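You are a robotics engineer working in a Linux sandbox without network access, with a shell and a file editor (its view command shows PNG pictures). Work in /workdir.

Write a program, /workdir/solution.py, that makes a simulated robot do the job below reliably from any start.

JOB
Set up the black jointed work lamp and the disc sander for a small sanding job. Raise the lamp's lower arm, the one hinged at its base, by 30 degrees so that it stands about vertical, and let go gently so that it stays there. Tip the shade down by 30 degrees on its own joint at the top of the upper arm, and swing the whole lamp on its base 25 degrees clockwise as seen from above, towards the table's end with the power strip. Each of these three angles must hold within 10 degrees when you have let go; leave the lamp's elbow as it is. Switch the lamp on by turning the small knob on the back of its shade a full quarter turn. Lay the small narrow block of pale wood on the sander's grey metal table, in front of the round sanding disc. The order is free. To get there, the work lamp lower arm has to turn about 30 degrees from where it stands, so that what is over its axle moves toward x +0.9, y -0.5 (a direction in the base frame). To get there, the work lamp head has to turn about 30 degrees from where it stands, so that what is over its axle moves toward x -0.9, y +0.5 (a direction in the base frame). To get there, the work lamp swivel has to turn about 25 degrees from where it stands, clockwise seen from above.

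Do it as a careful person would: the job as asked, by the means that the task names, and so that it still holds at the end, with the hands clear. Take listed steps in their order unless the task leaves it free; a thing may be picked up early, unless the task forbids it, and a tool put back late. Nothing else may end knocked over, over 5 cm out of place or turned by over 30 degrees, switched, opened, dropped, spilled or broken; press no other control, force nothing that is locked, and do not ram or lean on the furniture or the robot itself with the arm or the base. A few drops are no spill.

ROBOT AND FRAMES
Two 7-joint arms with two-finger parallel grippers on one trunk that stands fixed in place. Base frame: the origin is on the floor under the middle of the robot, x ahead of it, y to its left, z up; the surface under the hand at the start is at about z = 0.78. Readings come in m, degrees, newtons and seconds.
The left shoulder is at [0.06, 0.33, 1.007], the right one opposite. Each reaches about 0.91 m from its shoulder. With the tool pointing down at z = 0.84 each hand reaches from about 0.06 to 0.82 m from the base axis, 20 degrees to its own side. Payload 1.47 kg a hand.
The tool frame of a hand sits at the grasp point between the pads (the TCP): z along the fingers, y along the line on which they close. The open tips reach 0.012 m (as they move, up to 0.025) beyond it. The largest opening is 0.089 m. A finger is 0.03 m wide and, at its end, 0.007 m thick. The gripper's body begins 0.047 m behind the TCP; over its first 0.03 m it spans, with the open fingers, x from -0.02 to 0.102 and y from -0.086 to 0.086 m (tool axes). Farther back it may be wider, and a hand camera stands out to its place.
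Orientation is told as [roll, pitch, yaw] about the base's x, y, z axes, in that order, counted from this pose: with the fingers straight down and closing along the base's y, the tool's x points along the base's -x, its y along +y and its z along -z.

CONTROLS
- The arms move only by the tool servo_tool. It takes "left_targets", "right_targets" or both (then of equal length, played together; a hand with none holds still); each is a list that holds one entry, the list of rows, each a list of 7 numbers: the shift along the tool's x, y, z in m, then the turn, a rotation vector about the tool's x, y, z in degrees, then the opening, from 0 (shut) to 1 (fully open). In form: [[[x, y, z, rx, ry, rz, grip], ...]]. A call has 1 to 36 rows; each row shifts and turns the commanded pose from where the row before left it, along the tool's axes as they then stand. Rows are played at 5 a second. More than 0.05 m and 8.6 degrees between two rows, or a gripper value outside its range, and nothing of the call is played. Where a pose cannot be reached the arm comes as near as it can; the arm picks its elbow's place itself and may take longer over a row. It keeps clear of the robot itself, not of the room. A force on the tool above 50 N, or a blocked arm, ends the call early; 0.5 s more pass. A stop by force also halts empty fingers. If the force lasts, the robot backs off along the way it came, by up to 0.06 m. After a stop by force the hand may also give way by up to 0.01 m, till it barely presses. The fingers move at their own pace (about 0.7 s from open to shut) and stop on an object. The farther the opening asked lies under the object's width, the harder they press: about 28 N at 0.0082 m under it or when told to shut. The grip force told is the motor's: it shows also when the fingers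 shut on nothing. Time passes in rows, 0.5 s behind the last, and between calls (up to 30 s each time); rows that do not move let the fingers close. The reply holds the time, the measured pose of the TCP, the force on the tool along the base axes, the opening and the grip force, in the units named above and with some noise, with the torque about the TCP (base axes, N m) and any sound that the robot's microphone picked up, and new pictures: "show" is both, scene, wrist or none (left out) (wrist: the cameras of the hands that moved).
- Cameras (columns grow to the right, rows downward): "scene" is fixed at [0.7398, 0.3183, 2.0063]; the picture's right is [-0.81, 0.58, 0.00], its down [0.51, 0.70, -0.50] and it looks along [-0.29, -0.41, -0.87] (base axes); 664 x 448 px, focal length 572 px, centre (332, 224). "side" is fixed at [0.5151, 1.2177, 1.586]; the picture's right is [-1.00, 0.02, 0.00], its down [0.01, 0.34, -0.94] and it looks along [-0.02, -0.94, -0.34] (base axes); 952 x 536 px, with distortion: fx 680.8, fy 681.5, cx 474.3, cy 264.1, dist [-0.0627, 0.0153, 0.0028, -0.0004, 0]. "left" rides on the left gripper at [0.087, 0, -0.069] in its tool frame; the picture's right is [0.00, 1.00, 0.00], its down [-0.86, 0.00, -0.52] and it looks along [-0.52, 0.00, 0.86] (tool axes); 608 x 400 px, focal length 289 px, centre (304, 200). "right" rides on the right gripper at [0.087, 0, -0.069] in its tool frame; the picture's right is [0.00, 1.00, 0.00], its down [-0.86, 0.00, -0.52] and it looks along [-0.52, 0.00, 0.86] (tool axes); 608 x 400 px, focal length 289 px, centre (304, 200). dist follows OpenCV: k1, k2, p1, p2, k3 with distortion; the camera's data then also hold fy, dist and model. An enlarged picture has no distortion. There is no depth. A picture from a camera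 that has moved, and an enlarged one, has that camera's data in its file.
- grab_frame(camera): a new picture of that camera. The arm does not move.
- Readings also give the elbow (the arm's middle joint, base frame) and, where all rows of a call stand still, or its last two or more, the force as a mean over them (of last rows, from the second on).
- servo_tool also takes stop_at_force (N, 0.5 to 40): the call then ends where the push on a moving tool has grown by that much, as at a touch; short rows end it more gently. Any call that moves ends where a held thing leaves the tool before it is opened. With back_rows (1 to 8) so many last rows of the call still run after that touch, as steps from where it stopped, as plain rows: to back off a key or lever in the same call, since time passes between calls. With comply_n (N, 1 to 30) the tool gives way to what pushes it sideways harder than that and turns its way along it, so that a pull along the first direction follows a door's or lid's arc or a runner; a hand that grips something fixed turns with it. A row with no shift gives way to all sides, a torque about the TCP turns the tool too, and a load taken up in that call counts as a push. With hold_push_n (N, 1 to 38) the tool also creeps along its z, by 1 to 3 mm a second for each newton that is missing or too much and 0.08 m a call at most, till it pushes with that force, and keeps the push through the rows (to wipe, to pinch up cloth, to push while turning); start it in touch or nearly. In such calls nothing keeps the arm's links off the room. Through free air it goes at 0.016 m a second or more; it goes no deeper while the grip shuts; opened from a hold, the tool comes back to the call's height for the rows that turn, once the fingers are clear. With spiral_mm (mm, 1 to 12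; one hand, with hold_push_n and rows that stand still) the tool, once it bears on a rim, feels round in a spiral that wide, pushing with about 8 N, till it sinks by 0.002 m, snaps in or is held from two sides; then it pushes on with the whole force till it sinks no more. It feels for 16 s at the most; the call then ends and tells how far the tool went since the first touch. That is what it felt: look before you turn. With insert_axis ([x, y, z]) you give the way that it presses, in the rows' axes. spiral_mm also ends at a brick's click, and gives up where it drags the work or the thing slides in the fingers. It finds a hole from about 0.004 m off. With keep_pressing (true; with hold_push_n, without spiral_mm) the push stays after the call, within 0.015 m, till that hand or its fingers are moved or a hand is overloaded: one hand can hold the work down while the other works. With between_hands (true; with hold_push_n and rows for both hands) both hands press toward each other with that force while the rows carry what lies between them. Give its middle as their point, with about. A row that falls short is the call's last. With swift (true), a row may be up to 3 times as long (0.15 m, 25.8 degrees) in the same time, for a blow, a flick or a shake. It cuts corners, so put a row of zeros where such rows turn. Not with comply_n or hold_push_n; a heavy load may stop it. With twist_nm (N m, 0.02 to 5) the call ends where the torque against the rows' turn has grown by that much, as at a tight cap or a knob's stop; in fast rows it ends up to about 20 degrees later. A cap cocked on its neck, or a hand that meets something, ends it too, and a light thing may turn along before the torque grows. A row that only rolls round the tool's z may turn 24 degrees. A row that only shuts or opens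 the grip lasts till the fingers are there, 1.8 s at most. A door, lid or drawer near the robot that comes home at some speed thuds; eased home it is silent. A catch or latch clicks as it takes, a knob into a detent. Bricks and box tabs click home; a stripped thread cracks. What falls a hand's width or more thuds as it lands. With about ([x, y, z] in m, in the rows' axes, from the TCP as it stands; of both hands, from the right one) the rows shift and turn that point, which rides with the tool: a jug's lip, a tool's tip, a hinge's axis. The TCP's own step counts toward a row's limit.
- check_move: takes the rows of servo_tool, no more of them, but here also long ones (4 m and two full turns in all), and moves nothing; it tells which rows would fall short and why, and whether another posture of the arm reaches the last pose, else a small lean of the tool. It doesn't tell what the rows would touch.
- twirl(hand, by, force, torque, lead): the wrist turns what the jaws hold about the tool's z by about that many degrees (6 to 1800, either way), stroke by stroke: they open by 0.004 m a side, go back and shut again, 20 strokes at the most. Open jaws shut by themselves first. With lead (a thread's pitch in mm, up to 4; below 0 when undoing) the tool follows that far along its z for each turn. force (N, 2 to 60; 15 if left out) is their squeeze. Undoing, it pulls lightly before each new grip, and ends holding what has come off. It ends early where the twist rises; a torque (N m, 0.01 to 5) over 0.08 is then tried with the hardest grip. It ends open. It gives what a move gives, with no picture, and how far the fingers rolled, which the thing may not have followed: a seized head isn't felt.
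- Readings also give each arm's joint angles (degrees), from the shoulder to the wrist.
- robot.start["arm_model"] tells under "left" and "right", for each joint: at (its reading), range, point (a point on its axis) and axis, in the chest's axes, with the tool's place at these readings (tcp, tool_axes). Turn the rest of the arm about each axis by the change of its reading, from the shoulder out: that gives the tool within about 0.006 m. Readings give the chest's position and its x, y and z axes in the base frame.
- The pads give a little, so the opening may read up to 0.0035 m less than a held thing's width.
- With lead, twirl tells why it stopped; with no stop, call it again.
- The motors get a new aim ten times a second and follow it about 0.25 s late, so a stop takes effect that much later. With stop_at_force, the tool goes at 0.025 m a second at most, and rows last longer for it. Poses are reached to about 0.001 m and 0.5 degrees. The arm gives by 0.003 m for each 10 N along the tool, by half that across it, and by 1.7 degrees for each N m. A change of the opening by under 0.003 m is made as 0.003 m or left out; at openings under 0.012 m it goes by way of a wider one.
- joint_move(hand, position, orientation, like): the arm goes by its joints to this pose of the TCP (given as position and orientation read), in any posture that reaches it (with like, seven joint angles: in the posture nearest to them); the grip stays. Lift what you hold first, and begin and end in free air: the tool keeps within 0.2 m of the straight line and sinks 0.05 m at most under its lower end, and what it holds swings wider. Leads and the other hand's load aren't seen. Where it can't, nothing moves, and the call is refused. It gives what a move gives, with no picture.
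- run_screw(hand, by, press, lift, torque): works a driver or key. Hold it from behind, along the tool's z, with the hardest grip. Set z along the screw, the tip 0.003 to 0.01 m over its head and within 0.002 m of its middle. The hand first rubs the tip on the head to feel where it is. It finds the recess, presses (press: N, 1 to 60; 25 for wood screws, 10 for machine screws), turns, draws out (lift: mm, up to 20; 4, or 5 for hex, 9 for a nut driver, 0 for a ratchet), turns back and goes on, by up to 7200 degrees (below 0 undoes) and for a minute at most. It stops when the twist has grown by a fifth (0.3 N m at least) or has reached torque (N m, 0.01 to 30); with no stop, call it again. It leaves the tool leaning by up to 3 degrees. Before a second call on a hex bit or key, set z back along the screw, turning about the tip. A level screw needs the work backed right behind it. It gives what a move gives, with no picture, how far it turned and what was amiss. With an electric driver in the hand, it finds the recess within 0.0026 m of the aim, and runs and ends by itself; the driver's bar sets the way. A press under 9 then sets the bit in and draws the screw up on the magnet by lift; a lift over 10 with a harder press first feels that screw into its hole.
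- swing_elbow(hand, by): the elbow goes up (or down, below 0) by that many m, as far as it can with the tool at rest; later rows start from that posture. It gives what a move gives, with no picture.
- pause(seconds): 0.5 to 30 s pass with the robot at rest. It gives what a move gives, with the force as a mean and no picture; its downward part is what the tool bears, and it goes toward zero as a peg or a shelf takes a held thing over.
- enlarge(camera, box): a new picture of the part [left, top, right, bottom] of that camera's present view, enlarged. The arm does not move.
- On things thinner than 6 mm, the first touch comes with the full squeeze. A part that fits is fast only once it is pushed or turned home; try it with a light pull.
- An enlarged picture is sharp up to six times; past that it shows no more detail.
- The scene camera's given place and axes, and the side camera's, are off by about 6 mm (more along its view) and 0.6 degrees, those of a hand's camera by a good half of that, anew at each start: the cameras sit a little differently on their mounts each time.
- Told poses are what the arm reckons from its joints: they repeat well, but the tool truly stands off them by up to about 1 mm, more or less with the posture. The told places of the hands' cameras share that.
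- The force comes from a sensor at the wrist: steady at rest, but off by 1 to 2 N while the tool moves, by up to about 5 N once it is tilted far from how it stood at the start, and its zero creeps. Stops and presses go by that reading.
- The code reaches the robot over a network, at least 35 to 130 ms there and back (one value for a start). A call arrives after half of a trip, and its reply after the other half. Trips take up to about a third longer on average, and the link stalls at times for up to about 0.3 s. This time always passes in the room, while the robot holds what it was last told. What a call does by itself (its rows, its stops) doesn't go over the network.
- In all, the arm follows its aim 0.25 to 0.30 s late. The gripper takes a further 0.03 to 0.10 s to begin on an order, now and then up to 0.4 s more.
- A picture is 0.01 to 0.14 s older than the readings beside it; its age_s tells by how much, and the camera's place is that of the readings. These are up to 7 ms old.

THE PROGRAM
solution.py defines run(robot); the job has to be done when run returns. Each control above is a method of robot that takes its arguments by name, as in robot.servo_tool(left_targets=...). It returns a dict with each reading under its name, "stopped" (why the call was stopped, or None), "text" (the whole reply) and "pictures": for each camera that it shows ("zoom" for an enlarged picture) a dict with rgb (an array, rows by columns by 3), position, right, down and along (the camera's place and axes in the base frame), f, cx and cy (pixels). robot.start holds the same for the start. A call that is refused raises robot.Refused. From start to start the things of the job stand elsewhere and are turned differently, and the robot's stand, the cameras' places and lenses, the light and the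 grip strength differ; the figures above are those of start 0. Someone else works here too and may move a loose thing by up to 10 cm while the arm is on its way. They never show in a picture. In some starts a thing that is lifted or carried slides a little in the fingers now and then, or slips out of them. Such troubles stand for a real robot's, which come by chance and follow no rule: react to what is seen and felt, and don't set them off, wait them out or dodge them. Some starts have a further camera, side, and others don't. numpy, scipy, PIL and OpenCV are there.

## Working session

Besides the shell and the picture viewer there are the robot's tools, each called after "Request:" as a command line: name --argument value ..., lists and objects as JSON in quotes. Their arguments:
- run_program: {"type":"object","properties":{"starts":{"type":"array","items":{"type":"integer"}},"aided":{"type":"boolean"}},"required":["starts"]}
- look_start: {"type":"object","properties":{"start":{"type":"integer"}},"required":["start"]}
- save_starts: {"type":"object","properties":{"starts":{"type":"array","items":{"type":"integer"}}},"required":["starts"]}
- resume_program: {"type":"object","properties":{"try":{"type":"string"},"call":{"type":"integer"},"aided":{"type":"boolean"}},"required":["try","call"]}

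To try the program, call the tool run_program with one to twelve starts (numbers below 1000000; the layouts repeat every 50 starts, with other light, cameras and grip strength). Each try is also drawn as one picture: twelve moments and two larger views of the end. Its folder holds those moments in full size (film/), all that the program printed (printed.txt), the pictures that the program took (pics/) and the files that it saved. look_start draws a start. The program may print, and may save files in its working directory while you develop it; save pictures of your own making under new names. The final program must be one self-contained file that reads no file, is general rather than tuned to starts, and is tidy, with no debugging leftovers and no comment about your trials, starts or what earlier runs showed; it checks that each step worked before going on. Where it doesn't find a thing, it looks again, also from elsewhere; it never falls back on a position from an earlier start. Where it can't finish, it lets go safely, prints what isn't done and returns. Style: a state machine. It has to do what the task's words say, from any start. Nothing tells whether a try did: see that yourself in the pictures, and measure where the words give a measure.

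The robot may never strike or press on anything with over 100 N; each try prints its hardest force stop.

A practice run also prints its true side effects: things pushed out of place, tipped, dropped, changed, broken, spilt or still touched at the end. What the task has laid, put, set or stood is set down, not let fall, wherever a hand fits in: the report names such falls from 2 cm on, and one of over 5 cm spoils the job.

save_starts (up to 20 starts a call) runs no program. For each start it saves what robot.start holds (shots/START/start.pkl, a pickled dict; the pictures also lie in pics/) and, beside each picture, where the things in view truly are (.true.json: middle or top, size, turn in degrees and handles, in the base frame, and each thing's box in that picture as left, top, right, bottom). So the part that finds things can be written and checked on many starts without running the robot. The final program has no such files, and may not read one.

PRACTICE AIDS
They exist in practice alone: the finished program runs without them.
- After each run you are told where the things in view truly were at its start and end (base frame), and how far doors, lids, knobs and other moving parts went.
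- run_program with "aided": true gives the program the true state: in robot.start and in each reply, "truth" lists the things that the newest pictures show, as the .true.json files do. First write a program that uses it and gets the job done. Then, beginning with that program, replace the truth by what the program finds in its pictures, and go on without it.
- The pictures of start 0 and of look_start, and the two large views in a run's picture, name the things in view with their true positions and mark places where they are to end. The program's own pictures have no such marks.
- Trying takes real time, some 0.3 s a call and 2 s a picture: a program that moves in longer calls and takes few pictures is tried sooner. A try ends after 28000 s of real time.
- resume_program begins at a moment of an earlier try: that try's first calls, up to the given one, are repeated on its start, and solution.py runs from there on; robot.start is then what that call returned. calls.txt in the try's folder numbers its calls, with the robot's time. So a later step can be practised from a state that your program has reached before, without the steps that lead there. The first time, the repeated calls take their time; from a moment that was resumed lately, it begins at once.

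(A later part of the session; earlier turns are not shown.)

Request:
run_program --starts '[100,102,104,105,108,109,110,111,112,114,118,119]'

```text
start 100: the program ran to its end; ended at 160 s after 102 calls; force stops 0; side effects: none; picture: runs/023_start100/film.png
truly, at the start (base frame, m): work lamp lower arm middle [0.778, -0.126, 0.997], turned to 0.0 degrees (shut -35.0, open 10.0); work lamp head middle [0.471, 0.056, 1.24], turned to 0.0 degrees (shut -40.0, open 40.0); work lamp swivel middle [0.865, -0.19, 0.824], turned to 22.0 degrees (shut -46.0, open 40.0); work lamp switch middle [0.47, 0.122, 1.29], turned to 0.0 degrees (shut 0.0, open 90.0); wood scrap middle [0.512, -0.256, 0.793], turned 86.0 degrees; disc sander table middle [0.434, 0.148, 0.859], turned to 0.0 degrees (shut 0.0, open 22.0); disc sander disc middle [0.503, 0.16, 0.913], turned to 0.0 degrees (shut 0.0, open 360.0); work lamp upper arm middle [0.616, -0.033, 1.224], turned to 0.0 degrees (shut -40.0, open 15.0); power strip switch middle [0.415, 0.528, 0.838], turned to 36.0 degrees (shut 0.0, open 36.0)
truly, at the end (base frame, m): work lamp lower arm middle [0.866, -0.174, 1.028], turned to -28.9 degrees (shut -35.0, open 10.0); work lamp head middle [0.764, -0.022, 1.356], turned to 28.9 degrees (shut -40.0, open 40.0); work lamp swivel middle [0.865, -0.19, 0.824], turned to -4.3 degrees (shut -46.0, open 40.0); work lamp switch middle [0.793, 0.038, 1.406], turned to 89.3 degrees (shut 0.0, open 90.0); wood scrap middle [0.445, 0.151, 0.885], turned -174.0 degrees; disc sander table middle [0.434, 0.148, 0.859], turned to 0.0 degrees (shut 0.0, open 22.0)
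truly, parts that move: work lamp lower arm turns from -35 (shut) to 10 (open) degrees: 0 at the start, -28.9 to 0 on the way, -28.9 at the end; work lamp head turns from -40 (shut) to 40 (open) degrees: 0 at the start, 0 to 28.9 on the way, 28.9 at the end; work lamp swivel turns from -46 (shut) to 40 (open) degrees: 22 at the start, -4.3 to 22 on the way, -4.3 at the end; work lamp switch turns from 0 (shut) to 90 (open) degrees: 0 at the start, 0 to 89.3 on the way, 89.3 at the end; disc sander table turns from 0 (shut) to 22 (open) degrees: 0 at the start, 0 to 0 on the way, 0 at the end; disc sander disc turns from 0 (shut) to 360 (open) degrees: 0 at the start, 0 to 0 on the way, 0 at the end; work lamp upper arm turns from -40 (shut) to 15 (open) degrees: 0 at the start, 0 to 0.3 on the way, 0.3 at the end; power strip switch turns from 0 (shut) to 36 (open) degrees: 36 at the start, 36 to 36 on the way, 36 at the end
The job is done.

start 102: the program ran to its end; ended at 161 s after 102 calls; force stops 0; side effects: none; picture: runs/023_start102/film.png
truly, at the start (base frame, m): work lamp lower arm middle [0.778, -0.076, 0.997], turned to 0.0 degrees (shut -35.0, open 10.0); work lamp head middle [0.471, 0.106, 1.24], turned to 0.0 degrees (shut -40.0, open 40.0); work lamp swivel middle [0.865, -0.14, 0.824], turned to 22.0 degrees (shut -46.0, open 40.0); work lamp switch middle [0.47, 0.172, 1.29], turned to 0.0 degrees (shut 0.0, open 90.0); wood scrap middle [0.419, -0.396, 0.793], turned 69.0 degrees; disc sander table middle [0.434, 0.198, 0.859], turned to 0.0 degrees (shut 0.0, open 22.0); disc sander disc middle [0.503, 0.21, 0.913], turned to 0.0 degrees (shut 0.0, open 360.0); work lamp upper arm middle [0.616, 0.017, 1.224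], turned to 0.0 degrees (shut -40.0, open 15.0)
truly, at the end (base frame, m): work lamp lower arm middle [0.865, -0.124, 1.028], turned to -28.7 degrees (shut -35.0, open 10.0); work lamp head middle [0.761, 0.029, 1.356], turned to 28.8 degrees (shut -40.0, open 40.0); work lamp swivel middle [0.865, -0.14, 0.824], turned to -3.9 degrees (shut -46.0, open 40.0); work lamp switch middle [0.79, 0.089, 1.405], turned to 89.6 degrees (shut 0.0, open 90.0); wood scrap middle [0.434, 0.194, 0.885], turned -175.0 degrees; disc sander table middle [0.434, 0.198, 0.859], turned to 0.0 degrees (shut 0.0, open 22.0); power strip switch middle [0.415, 0.578, 0.838], turned to 36.0 degrees (shut 0.0, open 36.0)
truly, parts that move: work lamp lower arm turns from -35 (shut) to 10 (open) degrees: 0 at the start, -28.7 to 0 on the way, -28.7 at the end; work lamp head turns from -40 (shut) to 40 (open) degrees: 0 at the start, 0 to 28.8 on the way, 28.8 at the end; work lamp swivel turns from -46 (shut) to 40 (open) degrees: 22 at the start, -3.9 to 22 on the way, -3.9 at the end; work lamp switch turns from 0 (shut) to 90 (open) degrees: 0 at the start, 0 to 89.6 on the way, 89.6 at the end; disc sander table turns from 0 (shut) to 22 (open) degrees: 0 at the start, 0 to 0 on the way, 0 at the end; disc sander disc turns from 0 (shut) to 360 (open) degrees: 0 at the start, 0 to 0 on the way, 0 at the end; work lamp upper arm turns from -40 (shut) to 15 (open) degrees: 0 at the start, 0 to 0.3 on the way, 0.3 at the end; disc sander switch turns from 0 (shut) to 36 (open) degrees: -0 at the start, -0 to -0 on the way, -0 at the end
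The job is done.

start 104: the program ran to its end; ended at 154 s after 101 calls; force stops 0; side effects: none; picture: runs/023_start104/film.png
truly, at the start (base frame, m): work lamp lower arm middle [0.728, -0.076, 0.997], turned to 0.0 degrees (shut -35.0, open 10.0); work lamp head middle [0.421, 0.106, 1.24], turned to 0.0 degrees (shut -40.0, open 40.0); work lamp swivel middle [0.815, -0.14, 0.824], turned to 22.0 degrees (shut -46.0, open 40.0); work lamp switch middle [0.42, 0.172, 1.29], turned to 0.0 degrees (shut 0.0, open 90.0); wood scrap middle [0.379, -0.232, 0.793], turned -58.0 degrees; disc sander table middle [0.384, 0.198, 0.859], turned to 0.0 degrees (shut 0.0, open 22.0); disc sander disc middle [0.453, 0.21, 0.913], turned to 0.0 degrees (shut 0.0, open 360.0); work lamp upper arm middle [0.566, 0.017, 1.224], turned to 0.0 degrees (shut -40.0, open 15.0)
truly, at the end (base frame, m): work lamp lower arm middle [0.815, -0.124, 1.028], turned to -28.7 degrees (shut -35.0, open 10.0); work lamp head middle [0.71, 0.029, 1.356], turned to 28.8 degrees (shut -40.0, open 40.0); work lamp swivel middle [0.815, -0.14, 0.824], turned to -3.5 degrees (shut -46.0, open 40.0); work lamp switch middle [0.738, 0.089, 1.405], turned to 89.4 degrees (shut 0.0, open 90.0); wood scrap middle [0.378, 0.199, 0.885], turned 4.0 degrees; disc sander table middle [0.384, 0.198, 0.859], turned to 0.0 degrees (shut 0.0, open 22.0); disc sander plug middle [0.462, 0.571, 0.848], turned -180.0 degrees
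truly, parts that move: work lamp lower arm turns from -35 (shut) to 10 (open) degrees: 0 at the start, -28.7 to 0 on the way, -28.7 at the end; work lamp head turns from -40 (shut) to 40 (open) degrees: 0 at the start, 0 to 28.8 on the way, 28.8 at the end; work lamp swivel turns from -46 (shut) to 40 (open) degrees: 22 at the start, -3.6 to 22 on the way, -3.5 at the end; work lamp switch turns from 0 (shut) to 90 (open) degrees: 0 at the start, 0 to 89.4 on the way, 89.4 at the end; disc sander table turns from 0 (shut) to 22 (open) degrees: 0 at the start, 0 to 0 on the way, 0 at the end; disc sander disc turns from 0 (shut) to 360 (open) degrees: 0 at the start, 0 to 0 on the way, 0 at the end; work lamp upper arm turns from -40 (shut) to 15 (open) degrees: 0 at the start, 0 to 0.3 on the way, 0.3 at the end; disc sander switch turns from 0 (shut) to 36 (open) degrees: -0 at the start, -0 to -0 on the way, -0 at the end
The job is done.

start 105: the program ran to its end; ended at 158 s after 101 calls; force stops 0; side effects: none; picture: runs/023_start105/film.png
truly, at the start (base frame, m): work lamp lower arm middle [0.778, -0.026, 0.997], turned to 0.0 degrees (shut -35.0, open 10.0); work lamp head middle [0.471, 0.156, 1.24], turned to 0.0 degrees (shut -40.0, open 40.0); work lamp swivel middle [0.865, -0.09, 0.824], turned to 22.0 degrees (shut -46.0, open 40.0); work lamp switch middle [0.47, 0.222, 1.29], turned to 0.0 degrees (shut 0.0, open 90.0); wood scrap middle [0.534, -0.434, 0.793], turned -97.0 degrees; disc sander table middle [0.434, 0.248, 0.859], turned to 0.0 degrees (shut 0.0, open 22.0); disc sander disc middle [0.503, 0.26, 0.913], turned to 0.0 degrees (shut 0.0, open 360.0); work lamp upper arm middle [0.616, 0.067,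 1.224], turned to 0.0 degrees (shut -40.0, open 15.0); belt cleaning block middle [0.4, -0.248, 0.8], turned -180.0 degrees
truly, at the end (base frame, m): work lamp lower arm middle [0.864, -0.072, 1.028], turned to -28.2 degrees (shut -35.0, open 10.0); work lamp head middle [0.761, 0.084, 1.355], turned to 28.4 degrees (shut -40.0, open 40.0); work lamp swivel middle [0.865, -0.09, 0.824], turned to -4.6 degrees (shut -46.0, open 40.0); work lamp switch middle [0.79, 0.144, 1.404], turned to 89.6 degrees (shut 0.0, open 90.0); wood scrap middle [0.434, 0.244, 0.885], turned 3.0 degrees; disc sander table middle [0.434, 0.248, 0.859], turned to 0.0 degrees (shut 0.0, open 22.0); belt cleaning block middle [0.4, -0.248, 0.8], turned -180.0 degrees
truly, parts that move: work lamp lower arm turns from -35 (shut) to 10 (open) degrees: 0 at the start, -28.2 to 0 on the way, -28.2 at the end; work lamp head turns from -40 (shut) to 40 (open) degrees: 0 at the start, 0 to 28.4 on the way, 28.4 at the end; work lamp swivel turns from -46 (shut) to 40 (open) degrees: 22 at the start, -4.6 to 22 on the way, -4.6 at the end; work lamp switch turns from 0 (shut) to 90 (open) degrees: 0 at the start, 0 to 89.6 on the way, 89.6 at the end; disc sander table turns from 0 (shut) to 22 (open) degrees: 0 at the start, 0 to 0 on the way, 0 at the end; disc sander disc turns from 0 (shut) to 360 (open) degrees: 0 at the start, 0 to 0 on the way, 0 at the end; work lamp upper arm turns from -40 (shut) to 15 (open) degrees: 0 at the start, 0 to 0.3 on the way, 0.3 at the end; disc sander switch turns from 0 (shut) to 36 (open) degrees: -0 at the start, -0 to -0 on the way, -0 at the end
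The job is done.

start 108: the program ran to its end; ended at 161 s after 102 calls; force stops 0; side effects: none; picture: runs/023_start108/film.png
truly, at the start (base frame, m): work lamp lower arm middle [0.778, -0.026, 0.997], turned to 0.0 degrees (shut -35.0, open 10.0); work lamp head middle [0.471, 0.156, 1.24], turned to 0.0 degrees (shut -40.0, open 40.0); work lamp swivel middle [0.865, -0.09, 0.824], turned to 22.0 degrees (shut -46.0, open 40.0); work lamp switch middle [0.47, 0.222, 1.29], turned to 0.0 degrees (shut 0.0, open 90.0); wood scrap middle [0.538, -0.449, 0.793], turned -51.0 degrees; disc sander table middle [0.434, 0.248, 0.859], turned to 0.0 degrees (shut 0.0, open 22.0); disc sander disc middle [0.503, 0.26, 0.913], turned to 0.0 degrees (shut 0.0, open 360.0); work lamp upper arm middle [0.616, 0.067, 1.224], turned to 0.0 degrees (shut -40.0, open 15.0); belt cleaning block middle [0.4, -0.246, 0.8], turned -180.0 degrees
truly, at the end (base frame, m): work lamp lower arm middle [0.865, -0.073, 1.028], turned to -28.4 degrees (shut -35.0, open 10.0); work lamp head middle [0.761, 0.082, 1.356], turned to 28.1 degrees (shut -40.0, open 40.0); work lamp swivel middle [0.865, -0.09, 0.824], turned to -4.3 degrees (shut -46.0, open 40.0); work lamp switch middle [0.79, 0.142, 1.405], turned to 89.7 degrees (shut 0.0, open 90.0); wood scrap middle [0.435, 0.251, 0.885], turned 4.0 degrees; disc sander table middle [0.434, 0.248, 0.859], turned to 0.0 degrees (shut 0.0, open 22.0); power strip switch middle [0.415, 0.628, 0.838], turned to 36.0 degrees (shut 0.0, open 36.0); belt cleaning block middle [0.4, -0.246, 0.8], turned -180.0 degrees
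truly, parts that move: work lamp lower arm turns from -35 (shut) to 10 (open) degrees: 0 at the start, -28.4 to 0 on the way, -28.4 at the end; work lamp head turns from -40 (shut) to 40 (open) degrees: 0 at the start, 0 to 28.1 on the way, 28.1 at the end; work lamp swivel turns from -46 (shut) to 40 (open) degrees: 22 at the start, -4.4 to 22 on the way, -4.3 at the end; work lamp switch turns from 0 (shut) to 90 (open) degrees: 0 at the start, 0 to 89.7 on the way, 89.7 at the end; disc sander table turns from 0 (shut) to 22 (open) degrees: 0 at the start, 0 to 0 on the way, 0 at the end; disc sander disc turns from 0 (shut) to 360 (open) degrees: 0 at the start, 0 to 0 on the way, 0 at the end; work lamp upper arm turns from -40 (shut) to 15 (open) degrees: 0 at the start, 0 to 0.3 on the way, 0.3 at the end; disc sander switch turns from 0 (shut) to 36 (open) degrees: -0 at the start, -0 to -0 on the way, -0 at the end
The job is done.

start 109: the program ran to its end; ended at 162 s after 100 calls; force stops 0; side effects: none; picture: runs/023_start109/film.png
truly, at the start (base frame, m): work lamp lower arm middle [0.828, -0.176, 0.997], turned to 0.0 degrees (shut -35.0, open 10.0); work lamp head middle [0.521, 0.006, 1.24], turned to 0.0 degrees (shut -40.0, open 40.0); work lamp swivel middle [0.915, -0.24, 0.824], turned to 22.0 degrees (shut -46.0, open 40.0); work lamp switch middle [0.52, 0.072, 1.29], turned to 0.0 degrees (shut 0.0, open 90.0); wood scrap middle [0.51, -0.3, 0.793], turned -83.0 degrees; disc sander table middle [0.484, 0.098, 0.859], turned to 0.0 degrees (shut 0.0, open 22.0); work lamp upper arm middle [0.666, -0.083, 1.224], turned to 0.0 degrees (shut -40.0, open 15.0); power strip switch middle [0.465, 0.478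, 0.838], turned to 36.0 degrees (shut 0.0, open 36.0); disc sander disc middle [0.553, 0.11, 0.913], turned to 0.0 degrees (shut 0.0, open 360.0)
truly, at the end (base frame, m): work lamp lower arm middle [0.914, -0.222, 1.028], turned to -28.1 degrees (shut -35.0, open 10.0); work lamp head middle [0.81, -0.064, 1.356], turned to 27.7 degrees (shut -40.0, open 40.0); work lamp swivel middle [0.915, -0.24, 0.824], turned to -4.7 degrees (shut -46.0, open 40.0); work lamp switch middle [0.84, -0.005, 1.405], turned to 89.6 degrees (shut 0.0, open 90.0); wood scrap middle [0.485, 0.1, 0.885], turned 4.0 degrees; disc sander table middle [0.484, 0.098, 0.859], turned to 0.0 degrees (shut 0.0, open 22.0)
truly, parts that move: work lamp lower arm turns from -35 (shut) to 10 (open) degrees: 0 at the start, -28.1 to 0 on the way, -28.1 at the end; work lamp head turns from -40 (shut) to 40 (open) degrees: 0 at the start, 0 to 27.7 on the way, 27.7 at the end; work lamp swivel turns from -46 (shut) to 40 (open) degrees: 22 at the start, -4.8 to 22 on the way, -4.7 at the end; work lamp switch turns from 0 (shut) to 90 (open) degrees: 0 at the start, 0 to 89.6 on the way, 89.6 at the end; disc sander table turns from 0 (shut) to 22 (open) degrees: 0 at the start, 0 to 0 on the way, 0 at the end; work lamp upper arm turns from -40 (shut) to 15 (open) degrees: 0 at the start, 0 to 0.3 on the way, 0.3 at the end; power strip switch turns from 0 (shut) to 36 (open) degrees: 36 at the start, 36 to 36 on the way, 36 at the end; disc sander disc turns from 0 (shut) to 360 (open) degrees: 0 at the start, 0 to 0 on the way, 0 at the end
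The job is done.

start 110: the program ran to its end; ended at 214 s after 134 calls; force stops 0; side effects: none; picture: runs/023_start110/film.png
truly, at the start (base frame, m): work lamp lower arm middle [0.778, -0.176, 0.997], turned to 0.0 degrees (shut -35.0, open 10.0); work lamp head middle [0.471, 0.006, 1.24], turned to 0.0 degrees (shut -40.0, open 40.0); work lamp swivel middle [0.865, -0.24, 0.824], turned to 22.0 degrees (shut -46.0, open 40.0); work lamp switch middle [0.47, 0.072, 1.29], turned to 0.0 degrees (shut 0.0, open 90.0); wood scrap middle [0.506, -0.452, 0.793], turned 160.0 degrees; disc sander table middle [0.434, 0.098, 0.859], turned to 0.0 degrees (shut 0.0, open 22.0); work lamp upper arm middle [0.616, -0.083, 1.224], turned to 0.0 degrees (shut -40.0, open 15.0); disc sander disc middle [0.503, 0.11, 0.913], turned to 0.0 degrees (shut 0.0, open 360.0); power strip switch middle [0.415, 0.478, 0.838], turned to 36.0 degrees (shut 0.0, open 36.0); belt cleaning block middle [0.4, -0.406, 0.8], turned -180.0 degrees
truly, at the end (base frame, m): work lamp lower arm middle [0.864, -0.222, 1.028], turned to -28.1 degrees (shut -35.0, open 10.0); work lamp head middle [0.76, -0.067, 1.35], turned to 30.5 degrees (shut -40.0, open 40.0); work lamp swivel middle [0.865, -0.24, 0.824], turned to -4.0 degrees (shut -46.0, open 40.0); work lamp switch middle [0.787, -0.006, 1.398], turned to 89.7 degrees (shut 0.0, open 90.0); wood scrap middle [0.437, 0.1, 0.885], turned 4.0 degrees; disc sander table middle [0.434, 0.098, 0.859], turned to 0.0 degrees (shut 0.0, open 22.0); belt cleaning block middle [0.4, -0.406, 0.8], turned -180.0 degrees
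truly, parts that move: work lamp lower arm turns from -35 (shut) to 10 (open) degrees: 0 at the start, -28.1 to 0.1 on the way, -28.1 at the end; work lamp head turns from -40 (shut) to 40 (open) degrees: 0 at the start, 0 to 30.5 on the way, 30.5 at the end; work lamp swivel turns from -46 (shut) to 40 (open) degrees: 22 at the start, -4.2 to 22 on the way, -4 at the end; work lamp switch turns from 0 (shut) to 90 (open) degrees: 0 at the start, 0 to 89.7 on the way, 89.7 at the end; disc sander table turns from 0 (shut) to 22 (open) degrees: 0 at the start, 0 to 0 on the way, 0 at the end; work lamp upper arm turns from -40 (shut) to 15 (open) degrees: 0 at the start, 0 to 0.3 on the way, 0.3 at the end; disc sander disc turns from 0 (shut) to 360 (open) degrees: 0 at the start, 0 to 0 on the way, 0 at the end; power strip switch turns from 0 (shut) to 36 (open) degrees: 36 at the start, 36 to 36 on the way, 36 at the end
place_block: stopped (right hand): the held thing left the tool; the commanded pose is now the measured one
The job is done.

start 111: the program ran to its end; ended at 160 s after 99 calls; force stops 0; side effects: none; picture: runs/023_start111/film.png
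truly, at the start (base frame, m): work lamp lower arm middle [0.778, -0.126, 0.997], turned to 0.0 degrees (shut -35.0, open 10.0); work lamp head middle [0.471, 0.056, 1.24], turned to 0.0 degrees (shut -40.0, open 40.0); work lamp swivel middle [0.865, -0.19, 0.824], turned to 22.0 degrees (shut -46.0, open 40.0); work lamp switch middle [0.47, 0.122, 1.29], turned to 0.0 degrees (shut 0.0, open 90.0); wood scrap middle [0.49, -0.573, 0.793], turned -55.0 degrees; disc sander table middle [0.434, 0.148, 0.859], turned to 0.0 degrees (shut 0.0, open 22.0); disc sander disc middle [0.503, 0.16, 0.913], turned to 0.0 degrees (shut 0.0, open 360.0); work lamp upper arm middle [0.616, -0.033, 1.224], turned to 0.0 degrees (shut -40.0, open 15.0); belt cleaning block middle [0.4, -0.294, 0.8], turned -180.0 degrees; power strip switch middle [0.415, 0.528, 0.838], turned to 36.0 degrees (shut 0.0, open 36.0)
truly, at the end (base frame, m): work lamp lower arm middle [0.865, -0.174, 1.028], turned to -28.7 degrees (shut -35.0, open 10.0); work lamp head middle [0.761, -0.022, 1.354], turned to 29.5 degrees (shut -40.0, open 40.0); work lamp swivel middle [0.865, -0.19, 0.824], turned to -3.6 degrees (shut -46.0, open 40.0); work lamp switch middle [0.789, 0.038, 1.403], turned to 89.8 degrees (shut 0.0, open 90.0); wood scrap middle [0.431, 0.15, 0.885], turned 6.0 degrees; disc sander table middle [0.434, 0.148, 0.859], turned to 0.0 degrees (shut 0.0, open 22.0); belt cleaning block middle [0.4, -0.294, 0.8], turned -180.0 degrees
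truly, parts that move: work lamp lower arm turns from -35 (shut) to 10 (open) degrees: 0 at the start, -28.7 to 0.1 on the way, -28.7 at the end; work lamp head turns from -40 (shut) to 40 (open) degrees: 0 at the start, 0 to 29.5 on the way, 29.5 at the end; work lamp swivel turns from -46 (shut) to 40 (open) degrees: 22 at the start, -3.7 to 22.1 on the way, -3.6 at the end; work lamp switch turns from 0 (shut) to 90 (open) degrees: 0 at the start, 0 to 89.8 on the way, 89.8 at the end; disc sander table turns from 0 (shut) to 22 (open) degrees: 0 at the start, 0 to 0 on the way, 0 at the end; disc sander disc turns from 0 (shut) to 360 (open) degrees: 0 at the start, 0 to 0 on the way, 0 at the end; work lamp upper arm turns from -40 (shut) to 15 (open) degrees: 0 at the start, 0 to 0.3 on the way, 0.3 at the end; power strip switch turns from 0 (shut) to 36 (open) degrees: 36 at the start, 36 to 36 on the way, 36 at the end
The job is done.

start 112: the program ran to its end; ended at 155 s after 100 calls; force stops 0; side effects: none; picture: runs/023_start112/film.png
truly, at the start (base frame, m): work lamp lower arm middle [0.728, -0.126, 0.997], turned to 0.0 degrees (shut -35.0, open 10.0); work lamp head middle [0.421, 0.056, 1.24], turned to 0.0 degrees (shut -40.0, open 40.0); work lamp swivel middle [0.815, -0.19, 0.824], turned to 22.0 degrees (shut -46.0, open 40.0); work lamp switch middle [0.42, 0.122, 1.29], turned to 0.0 degrees (shut 0.0, open 90.0); wood scrap middle [0.425, -0.525, 0.793], turned 110.0 degrees; disc sander table middle [0.384, 0.148, 0.859], turned to 0.0 degrees (shut 0.0, open 22.0); disc sander disc middle [0.453, 0.16, 0.913], turned to 0.0 degrees (shut 0.0, open 360.0); work lamp upper arm middle [0.566, -0.033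, 1.224], turned to 0.0 degrees (shut -40.0, open 15.0); belt cleaning block middle [0.35, -0.341, 0.8], turned -180.0 degrees; power strip switch middle [0.365, 0.528, 0.838], turned to 36.0 degrees (shut 0.0, open 36.0)
truly, at the end (base frame, m): work lamp lower arm middle [0.813, -0.171, 1.028], turned to -27.8 degrees (shut -35.0, open 10.0); work lamp head middle [0.707, -0.016, 1.35], turned to 30.5 degrees (shut -40.0, open 40.0); work lamp swivel middle [0.815, -0.19, 0.824], turned to -3.6 degrees (shut -46.0, open 40.0); work lamp switch middle [0.734, 0.046, 1.397], turned to 89.8 degrees (shut 0.0, open 90.0); wood scrap middle [0.388, 0.144, 0.885], turned -177.0 degrees; disc sander table middle [0.384, 0.148, 0.859], turned to 0.0 degrees (shut 0.0, open 22.0); power strip switch middle [0.365, 0.528, 0.838], turned to 36.0 degrees (shut 0.0, open 36.0); belt cleaning block middle [0.35, -0.341, 0.8], turned -180.0 degrees; disc sander plug middle [0.462, 0.521, 0.848], turned -180.0 degrees
truly, parts that move: work lamp lower arm turns from -35 (shut) to 10 (open) degrees: 0 at the start, -27.8 to 0 on the way, -27.8 at the end; work lamp head turns from -40 (shut) to 40 (open) degrees: 0 at the start, 0 to 30.5 on the way, 30.5 at the end; work lamp swivel turns from -46 (shut) to 40 (open) degrees: 22 at the start, -3.6 to 22 on the way, -3.6 at the end; work lamp switch turns from 0 (shut) to 90 (open) degrees: 0 at the start, 0 to 89.8 on the way, 89.8 at the end; disc sander table turns from 0 (shut) to 22 (open) degrees: 0 at the start, 0 to 0 on the way, 0 at the end; disc sander disc turns from 0 (shut) to 360 (open) degrees: 0 at the start, 0 to 0 on the way, 0 at the end; work lamp upper arm turns from -40 (shut) to 15 (open) degrees: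 0 at the start, 0 to 0.3 on the way, 0.3 at the end; power strip switch turns from 0 (shut) to 36 (open) degrees: 36 at the start, 36 to 36 on the way, 36 at the end
The job is done.

start 114: the program ran to its end; ended at 165 s after 104 calls; force stops 0; side effects: none; picture: runs/023_start114/film.png
truly, at the start (base frame, m): work lamp lower arm middle [0.728, -0.076, 0.997], turned to 0.0 degrees (shut -35.0, open 10.0); work lamp head middle [0.421, 0.106, 1.24], turned to 0.0 degrees (shut -40.0, open 40.0); work lamp swivel middle [0.815, -0.14, 0.824], turned to 22.0 degrees (shut -46.0, open 40.0); work lamp switch middle [0.42, 0.172, 1.29], turned to 0.0 degrees (shut 0.0, open 90.0); wood scrap middle [0.449, -0.18, 0.793], turned 39.0 degrees; disc sander table middle [0.384, 0.198, 0.859], turned to 0.0 degrees (shut 0.0, open 22.0); disc sander disc middle [0.453, 0.21, 0.913], turned to 0.0 degrees (shut 0.0, open 360.0); work lamp upper arm middle [0.566, 0.017, 1.224], turned to 0.0 degrees (shut -40.0, open 15.0)
truly, at the end (base frame, m): work lamp lower arm middle [0.814, -0.123, 1.028], turned to -28.3 degrees (shut -35.0, open 10.0); work lamp head middle [0.708, 0.032, 1.356], turned to 27.8 degrees (shut -40.0, open 40.0); work lamp swivel middle [0.815, -0.14, 0.824], turned to -3.4 degrees (shut -46.0, open 40.0); work lamp switch middle [0.736, 0.092, 1.406], turned to 89.7 degrees (shut 0.0, open 90.0); wood scrap middle [0.385, 0.2, 0.885], turned -175.0 degrees; disc sander table middle [0.384, 0.198, 0.859], turned to 0.0 degrees (shut 0.0, open 22.0); power strip switch middle [0.365, 0.578, 0.838], turned to 36.0 degrees (shut 0.0, open 36.0); disc sander plug middle [0.462, 0.571, 0.848], turned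 -180.0 degrees
truly, parts that move: work lamp lower arm turns from -35 (shut) to 10 (open) degrees: 0 at the start, -28.3 to 0.1 on the way, -28.3 at the end; work lamp head turns from -40 (shut) to 40 (open) degrees: 0 at the start, 0 to 27.8 on the way, 27.8 at the end; work lamp swivel turns from -46 (shut) to 40 (open) degrees: 22 at the start, -3.4 to 22.1 on the way, -3.4 at the end; work lamp switch turns from 0 (shut) to 90 (open) degrees: 0 at the start, 0 to 89.7 on the way, 89.7 at the end; disc sander table turns from 0 (shut) to 22 (open) degrees: 0 at the start, 0 to 0 on the way, 0 at the end; disc sander disc turns from 0 (shut) to 360 (open) degrees: 0 at the start, 0 to 0 on the way, 0 at the end; work lamp upper arm turns from -40 (shut) to 15 (open) degrees: 0 at the start, 0 to 0.3 on the way, 0.3 at the end; disc sander switch turns from 0 (shut) to 36 (open) degrees: -0 at the start, -0 to -0 on the way, -0 at the end
The job is done.

start 118: the program ran to its end; ended at 218 s after 141 calls; force stops 0; side effects: none; picture: runs/023_start118/film.png
truly, at the start (base frame, m): work lamp lower arm middle [0.778, -0.126, 0.997], turned to 0.0 degrees (shut -35.0, open 10.0); work lamp head middle [0.471, 0.056, 1.24], turned to 0.0 degrees (shut -40.0, open 40.0); work lamp swivel middle [0.865, -0.19, 0.824], turned to 22.0 degrees (shut -46.0, open 40.0); work lamp switch middle [0.47, 0.122, 1.29], turned to 0.0 degrees (shut 0.0, open 90.0); wood scrap middle [0.474, -0.282, 0.793], turned -53.0 degrees; disc sander table middle [0.434, 0.148, 0.859], turned to 0.0 degrees (shut 0.0, open 22.0); disc sander disc middle [0.503, 0.16, 0.913], turned to 0.0 degrees (shut 0.0, open 360.0); work lamp upper arm middle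 [0.616, -0.033, 1.224], turned to 0.0 degrees (shut -40.0, open 15.0); power strip switch middle [0.415, 0.528, 0.838], turned to 36.0 degrees (shut 0.0, open 36.0)
truly, at the end (base frame, m): work lamp lower arm middle [0.865, -0.173, 1.028], turned to -28.5 degrees (shut -35.0, open 10.0); work lamp head middle [0.761, -0.02, 1.353], turned to 29.8 degrees (shut -40.0, open 40.0); work lamp swivel middle [0.865, -0.19, 0.824], turned to -4.0 degrees (shut -46.0, open 40.0); work lamp switch middle [0.789, 0.041, 1.402], turned to 89.7 degrees (shut 0.0, open 90.0); wood scrap middle [0.434, 0.147, 0.886], turned 180.0 degrees; disc sander table middle [0.434, 0.148, 0.859], turned to 0.0 degrees (shut 0.0, open 22.0); power strip switch middle [0.415, 0.528, 0.838], turned to 36.0 degrees (shut 0.0, open 36.0)
truly, parts that move: work lamp lower arm turns from -35 (shut) to 10 (open) degrees: 0 at the start, -28.5 to 0 on the way, -28.5 at the end; work lamp head turns from -40 (shut) to 40 (open) degrees: 0 at the start, 0 to 29.8 on the way, 29.8 at the end; work lamp swivel turns from -46 (shut) to 40 (open) degrees: 22 at the start, -4 to 22 on the way, -4 at the end; work lamp switch turns from 0 (shut) to 90 (open) degrees: 0 at the start, 0 to 89.7 on the way, 89.7 at the end; disc sander table turns from 0 (shut) to 22 (open) degrees: 0 at the start, 0 to 0 on the way, 0 at the end; disc sander disc turns from 0 (shut) to 360 (open) degrees: 0 at the start, 0 to 0 on the way, 0 at the end; work lamp upper arm turns from -40 (shut) to 15 (open) degrees: 0 at the start, 0 to 0.3 on the way, 0.3 at the end; power strip switch turns from 0 (shut) to 36 (open) degrees: 36 at the start, 36 to 36 on the way, 36 at the end
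pick_block: stopped in row 7 (right hand): the held thing left the tool; the commanded pose is now the measured one
pick_block: stopped in row 7 (right hand): the held thing left the tool; the commanded pose is now the measured one
The job is done.

start 119: the program ran to its end; ended at 166 s after 102 calls; force stops 0; side effects: none; picture: runs/023_start119/film.png
truly, at the start (base frame, m): work lamp lower arm middle [0.778, -0.026, 0.997], turned to 0.0 degrees (shut -35.0, open 10.0); work lamp head middle [0.471, 0.156, 1.24], turned to 0.0 degrees (shut -40.0, open 40.0); work lamp swivel middle [0.865, -0.09, 0.824], turned to 22.0 degrees (shut -46.0, open 40.0); work lamp switch middle [0.47, 0.222, 1.29], turned to 0.0 degrees (shut 0.0, open 90.0); wood scrap middle [0.5, -0.387, 0.793], turned 30.0 degrees; disc sander table middle [0.434, 0.248, 0.859], turned to 0.0 degrees (shut 0.0, open 22.0); disc sander disc middle [0.503, 0.26, 0.913], turned to 0.0 degrees (shut 0.0, open 360.0); work lamp upper arm middle [0.616, 0.067, 1.224], turned to 0.0 degrees (shut -40.0, open 15.0); belt cleaning block middle [0.4, -0.282, 0.8], turned -180.0 degrees
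truly, at the end (base frame, m): work lamp lower arm middle [0.864, -0.072, 1.028], turned to -28.1 degrees (shut -35.0, open 10.0); work lamp head middle [0.759, 0.084, 1.354], turned to 28.6 degrees (shut -40.0, open 40.0); work lamp swivel middle [0.865, -0.09, 0.824], turned to -4.1 degrees (shut -46.0, open 40.0); work lamp switch middle [0.788, 0.145, 1.403], turned to 89.8 degrees (shut 0.0, open 90.0); wood scrap middle [0.435, 0.246, 0.885], turned -175.0 degrees; disc sander table middle [0.434, 0.248, 0.859], turned to 0.1 degrees (shut 0.0, open 22.0); belt cleaning block middle [0.4, -0.282, 0.8], turned -180.0 degrees; power strip switch middle [0.415, 0.628, 0.838], turned to 36.0 degrees (shut 0.0, open 36.0)
truly, parts that move: work lamp lower arm turns from -35 (shut) to 10 (open) degrees: 0 at the start, -28.1 to 0 on the way, -28.1 at the end; work lamp head turns from -40 (shut) to 40 (open) degrees: 0 at the start, 0 to 28.6 on the way, 28.6 at the end; work lamp swivel turns from -46 (shut) to 40 (open) degrees: 22 at the start, -4.3 to 22 on the way, -4.1 at the end; work lamp switch turns from 0 (shut) to 90 (open) degrees: 0 at the start, 0 to 89.8 on the way, 89.8 at the end; disc sander table turns from 0 (shut) to 22 (open) degrees: 0 at the start, 0 to 0.1 on the way, 0.1 at the end; disc sander disc turns from 0 (shut) to 360 (open) degrees: 0 at the start, 0 to 0 on the way, 0 at the end; work lamp upper arm turns from -40 (shut) to 15 (open) degrees: 0 at the start, 0 to 0.3 on the way, 0.3 at the end; disc sander switch turns from 0 (shut) to 36 (open) degrees: -0 at the start, -0 to -0 on the way, -0 at the end
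The job is done.
```

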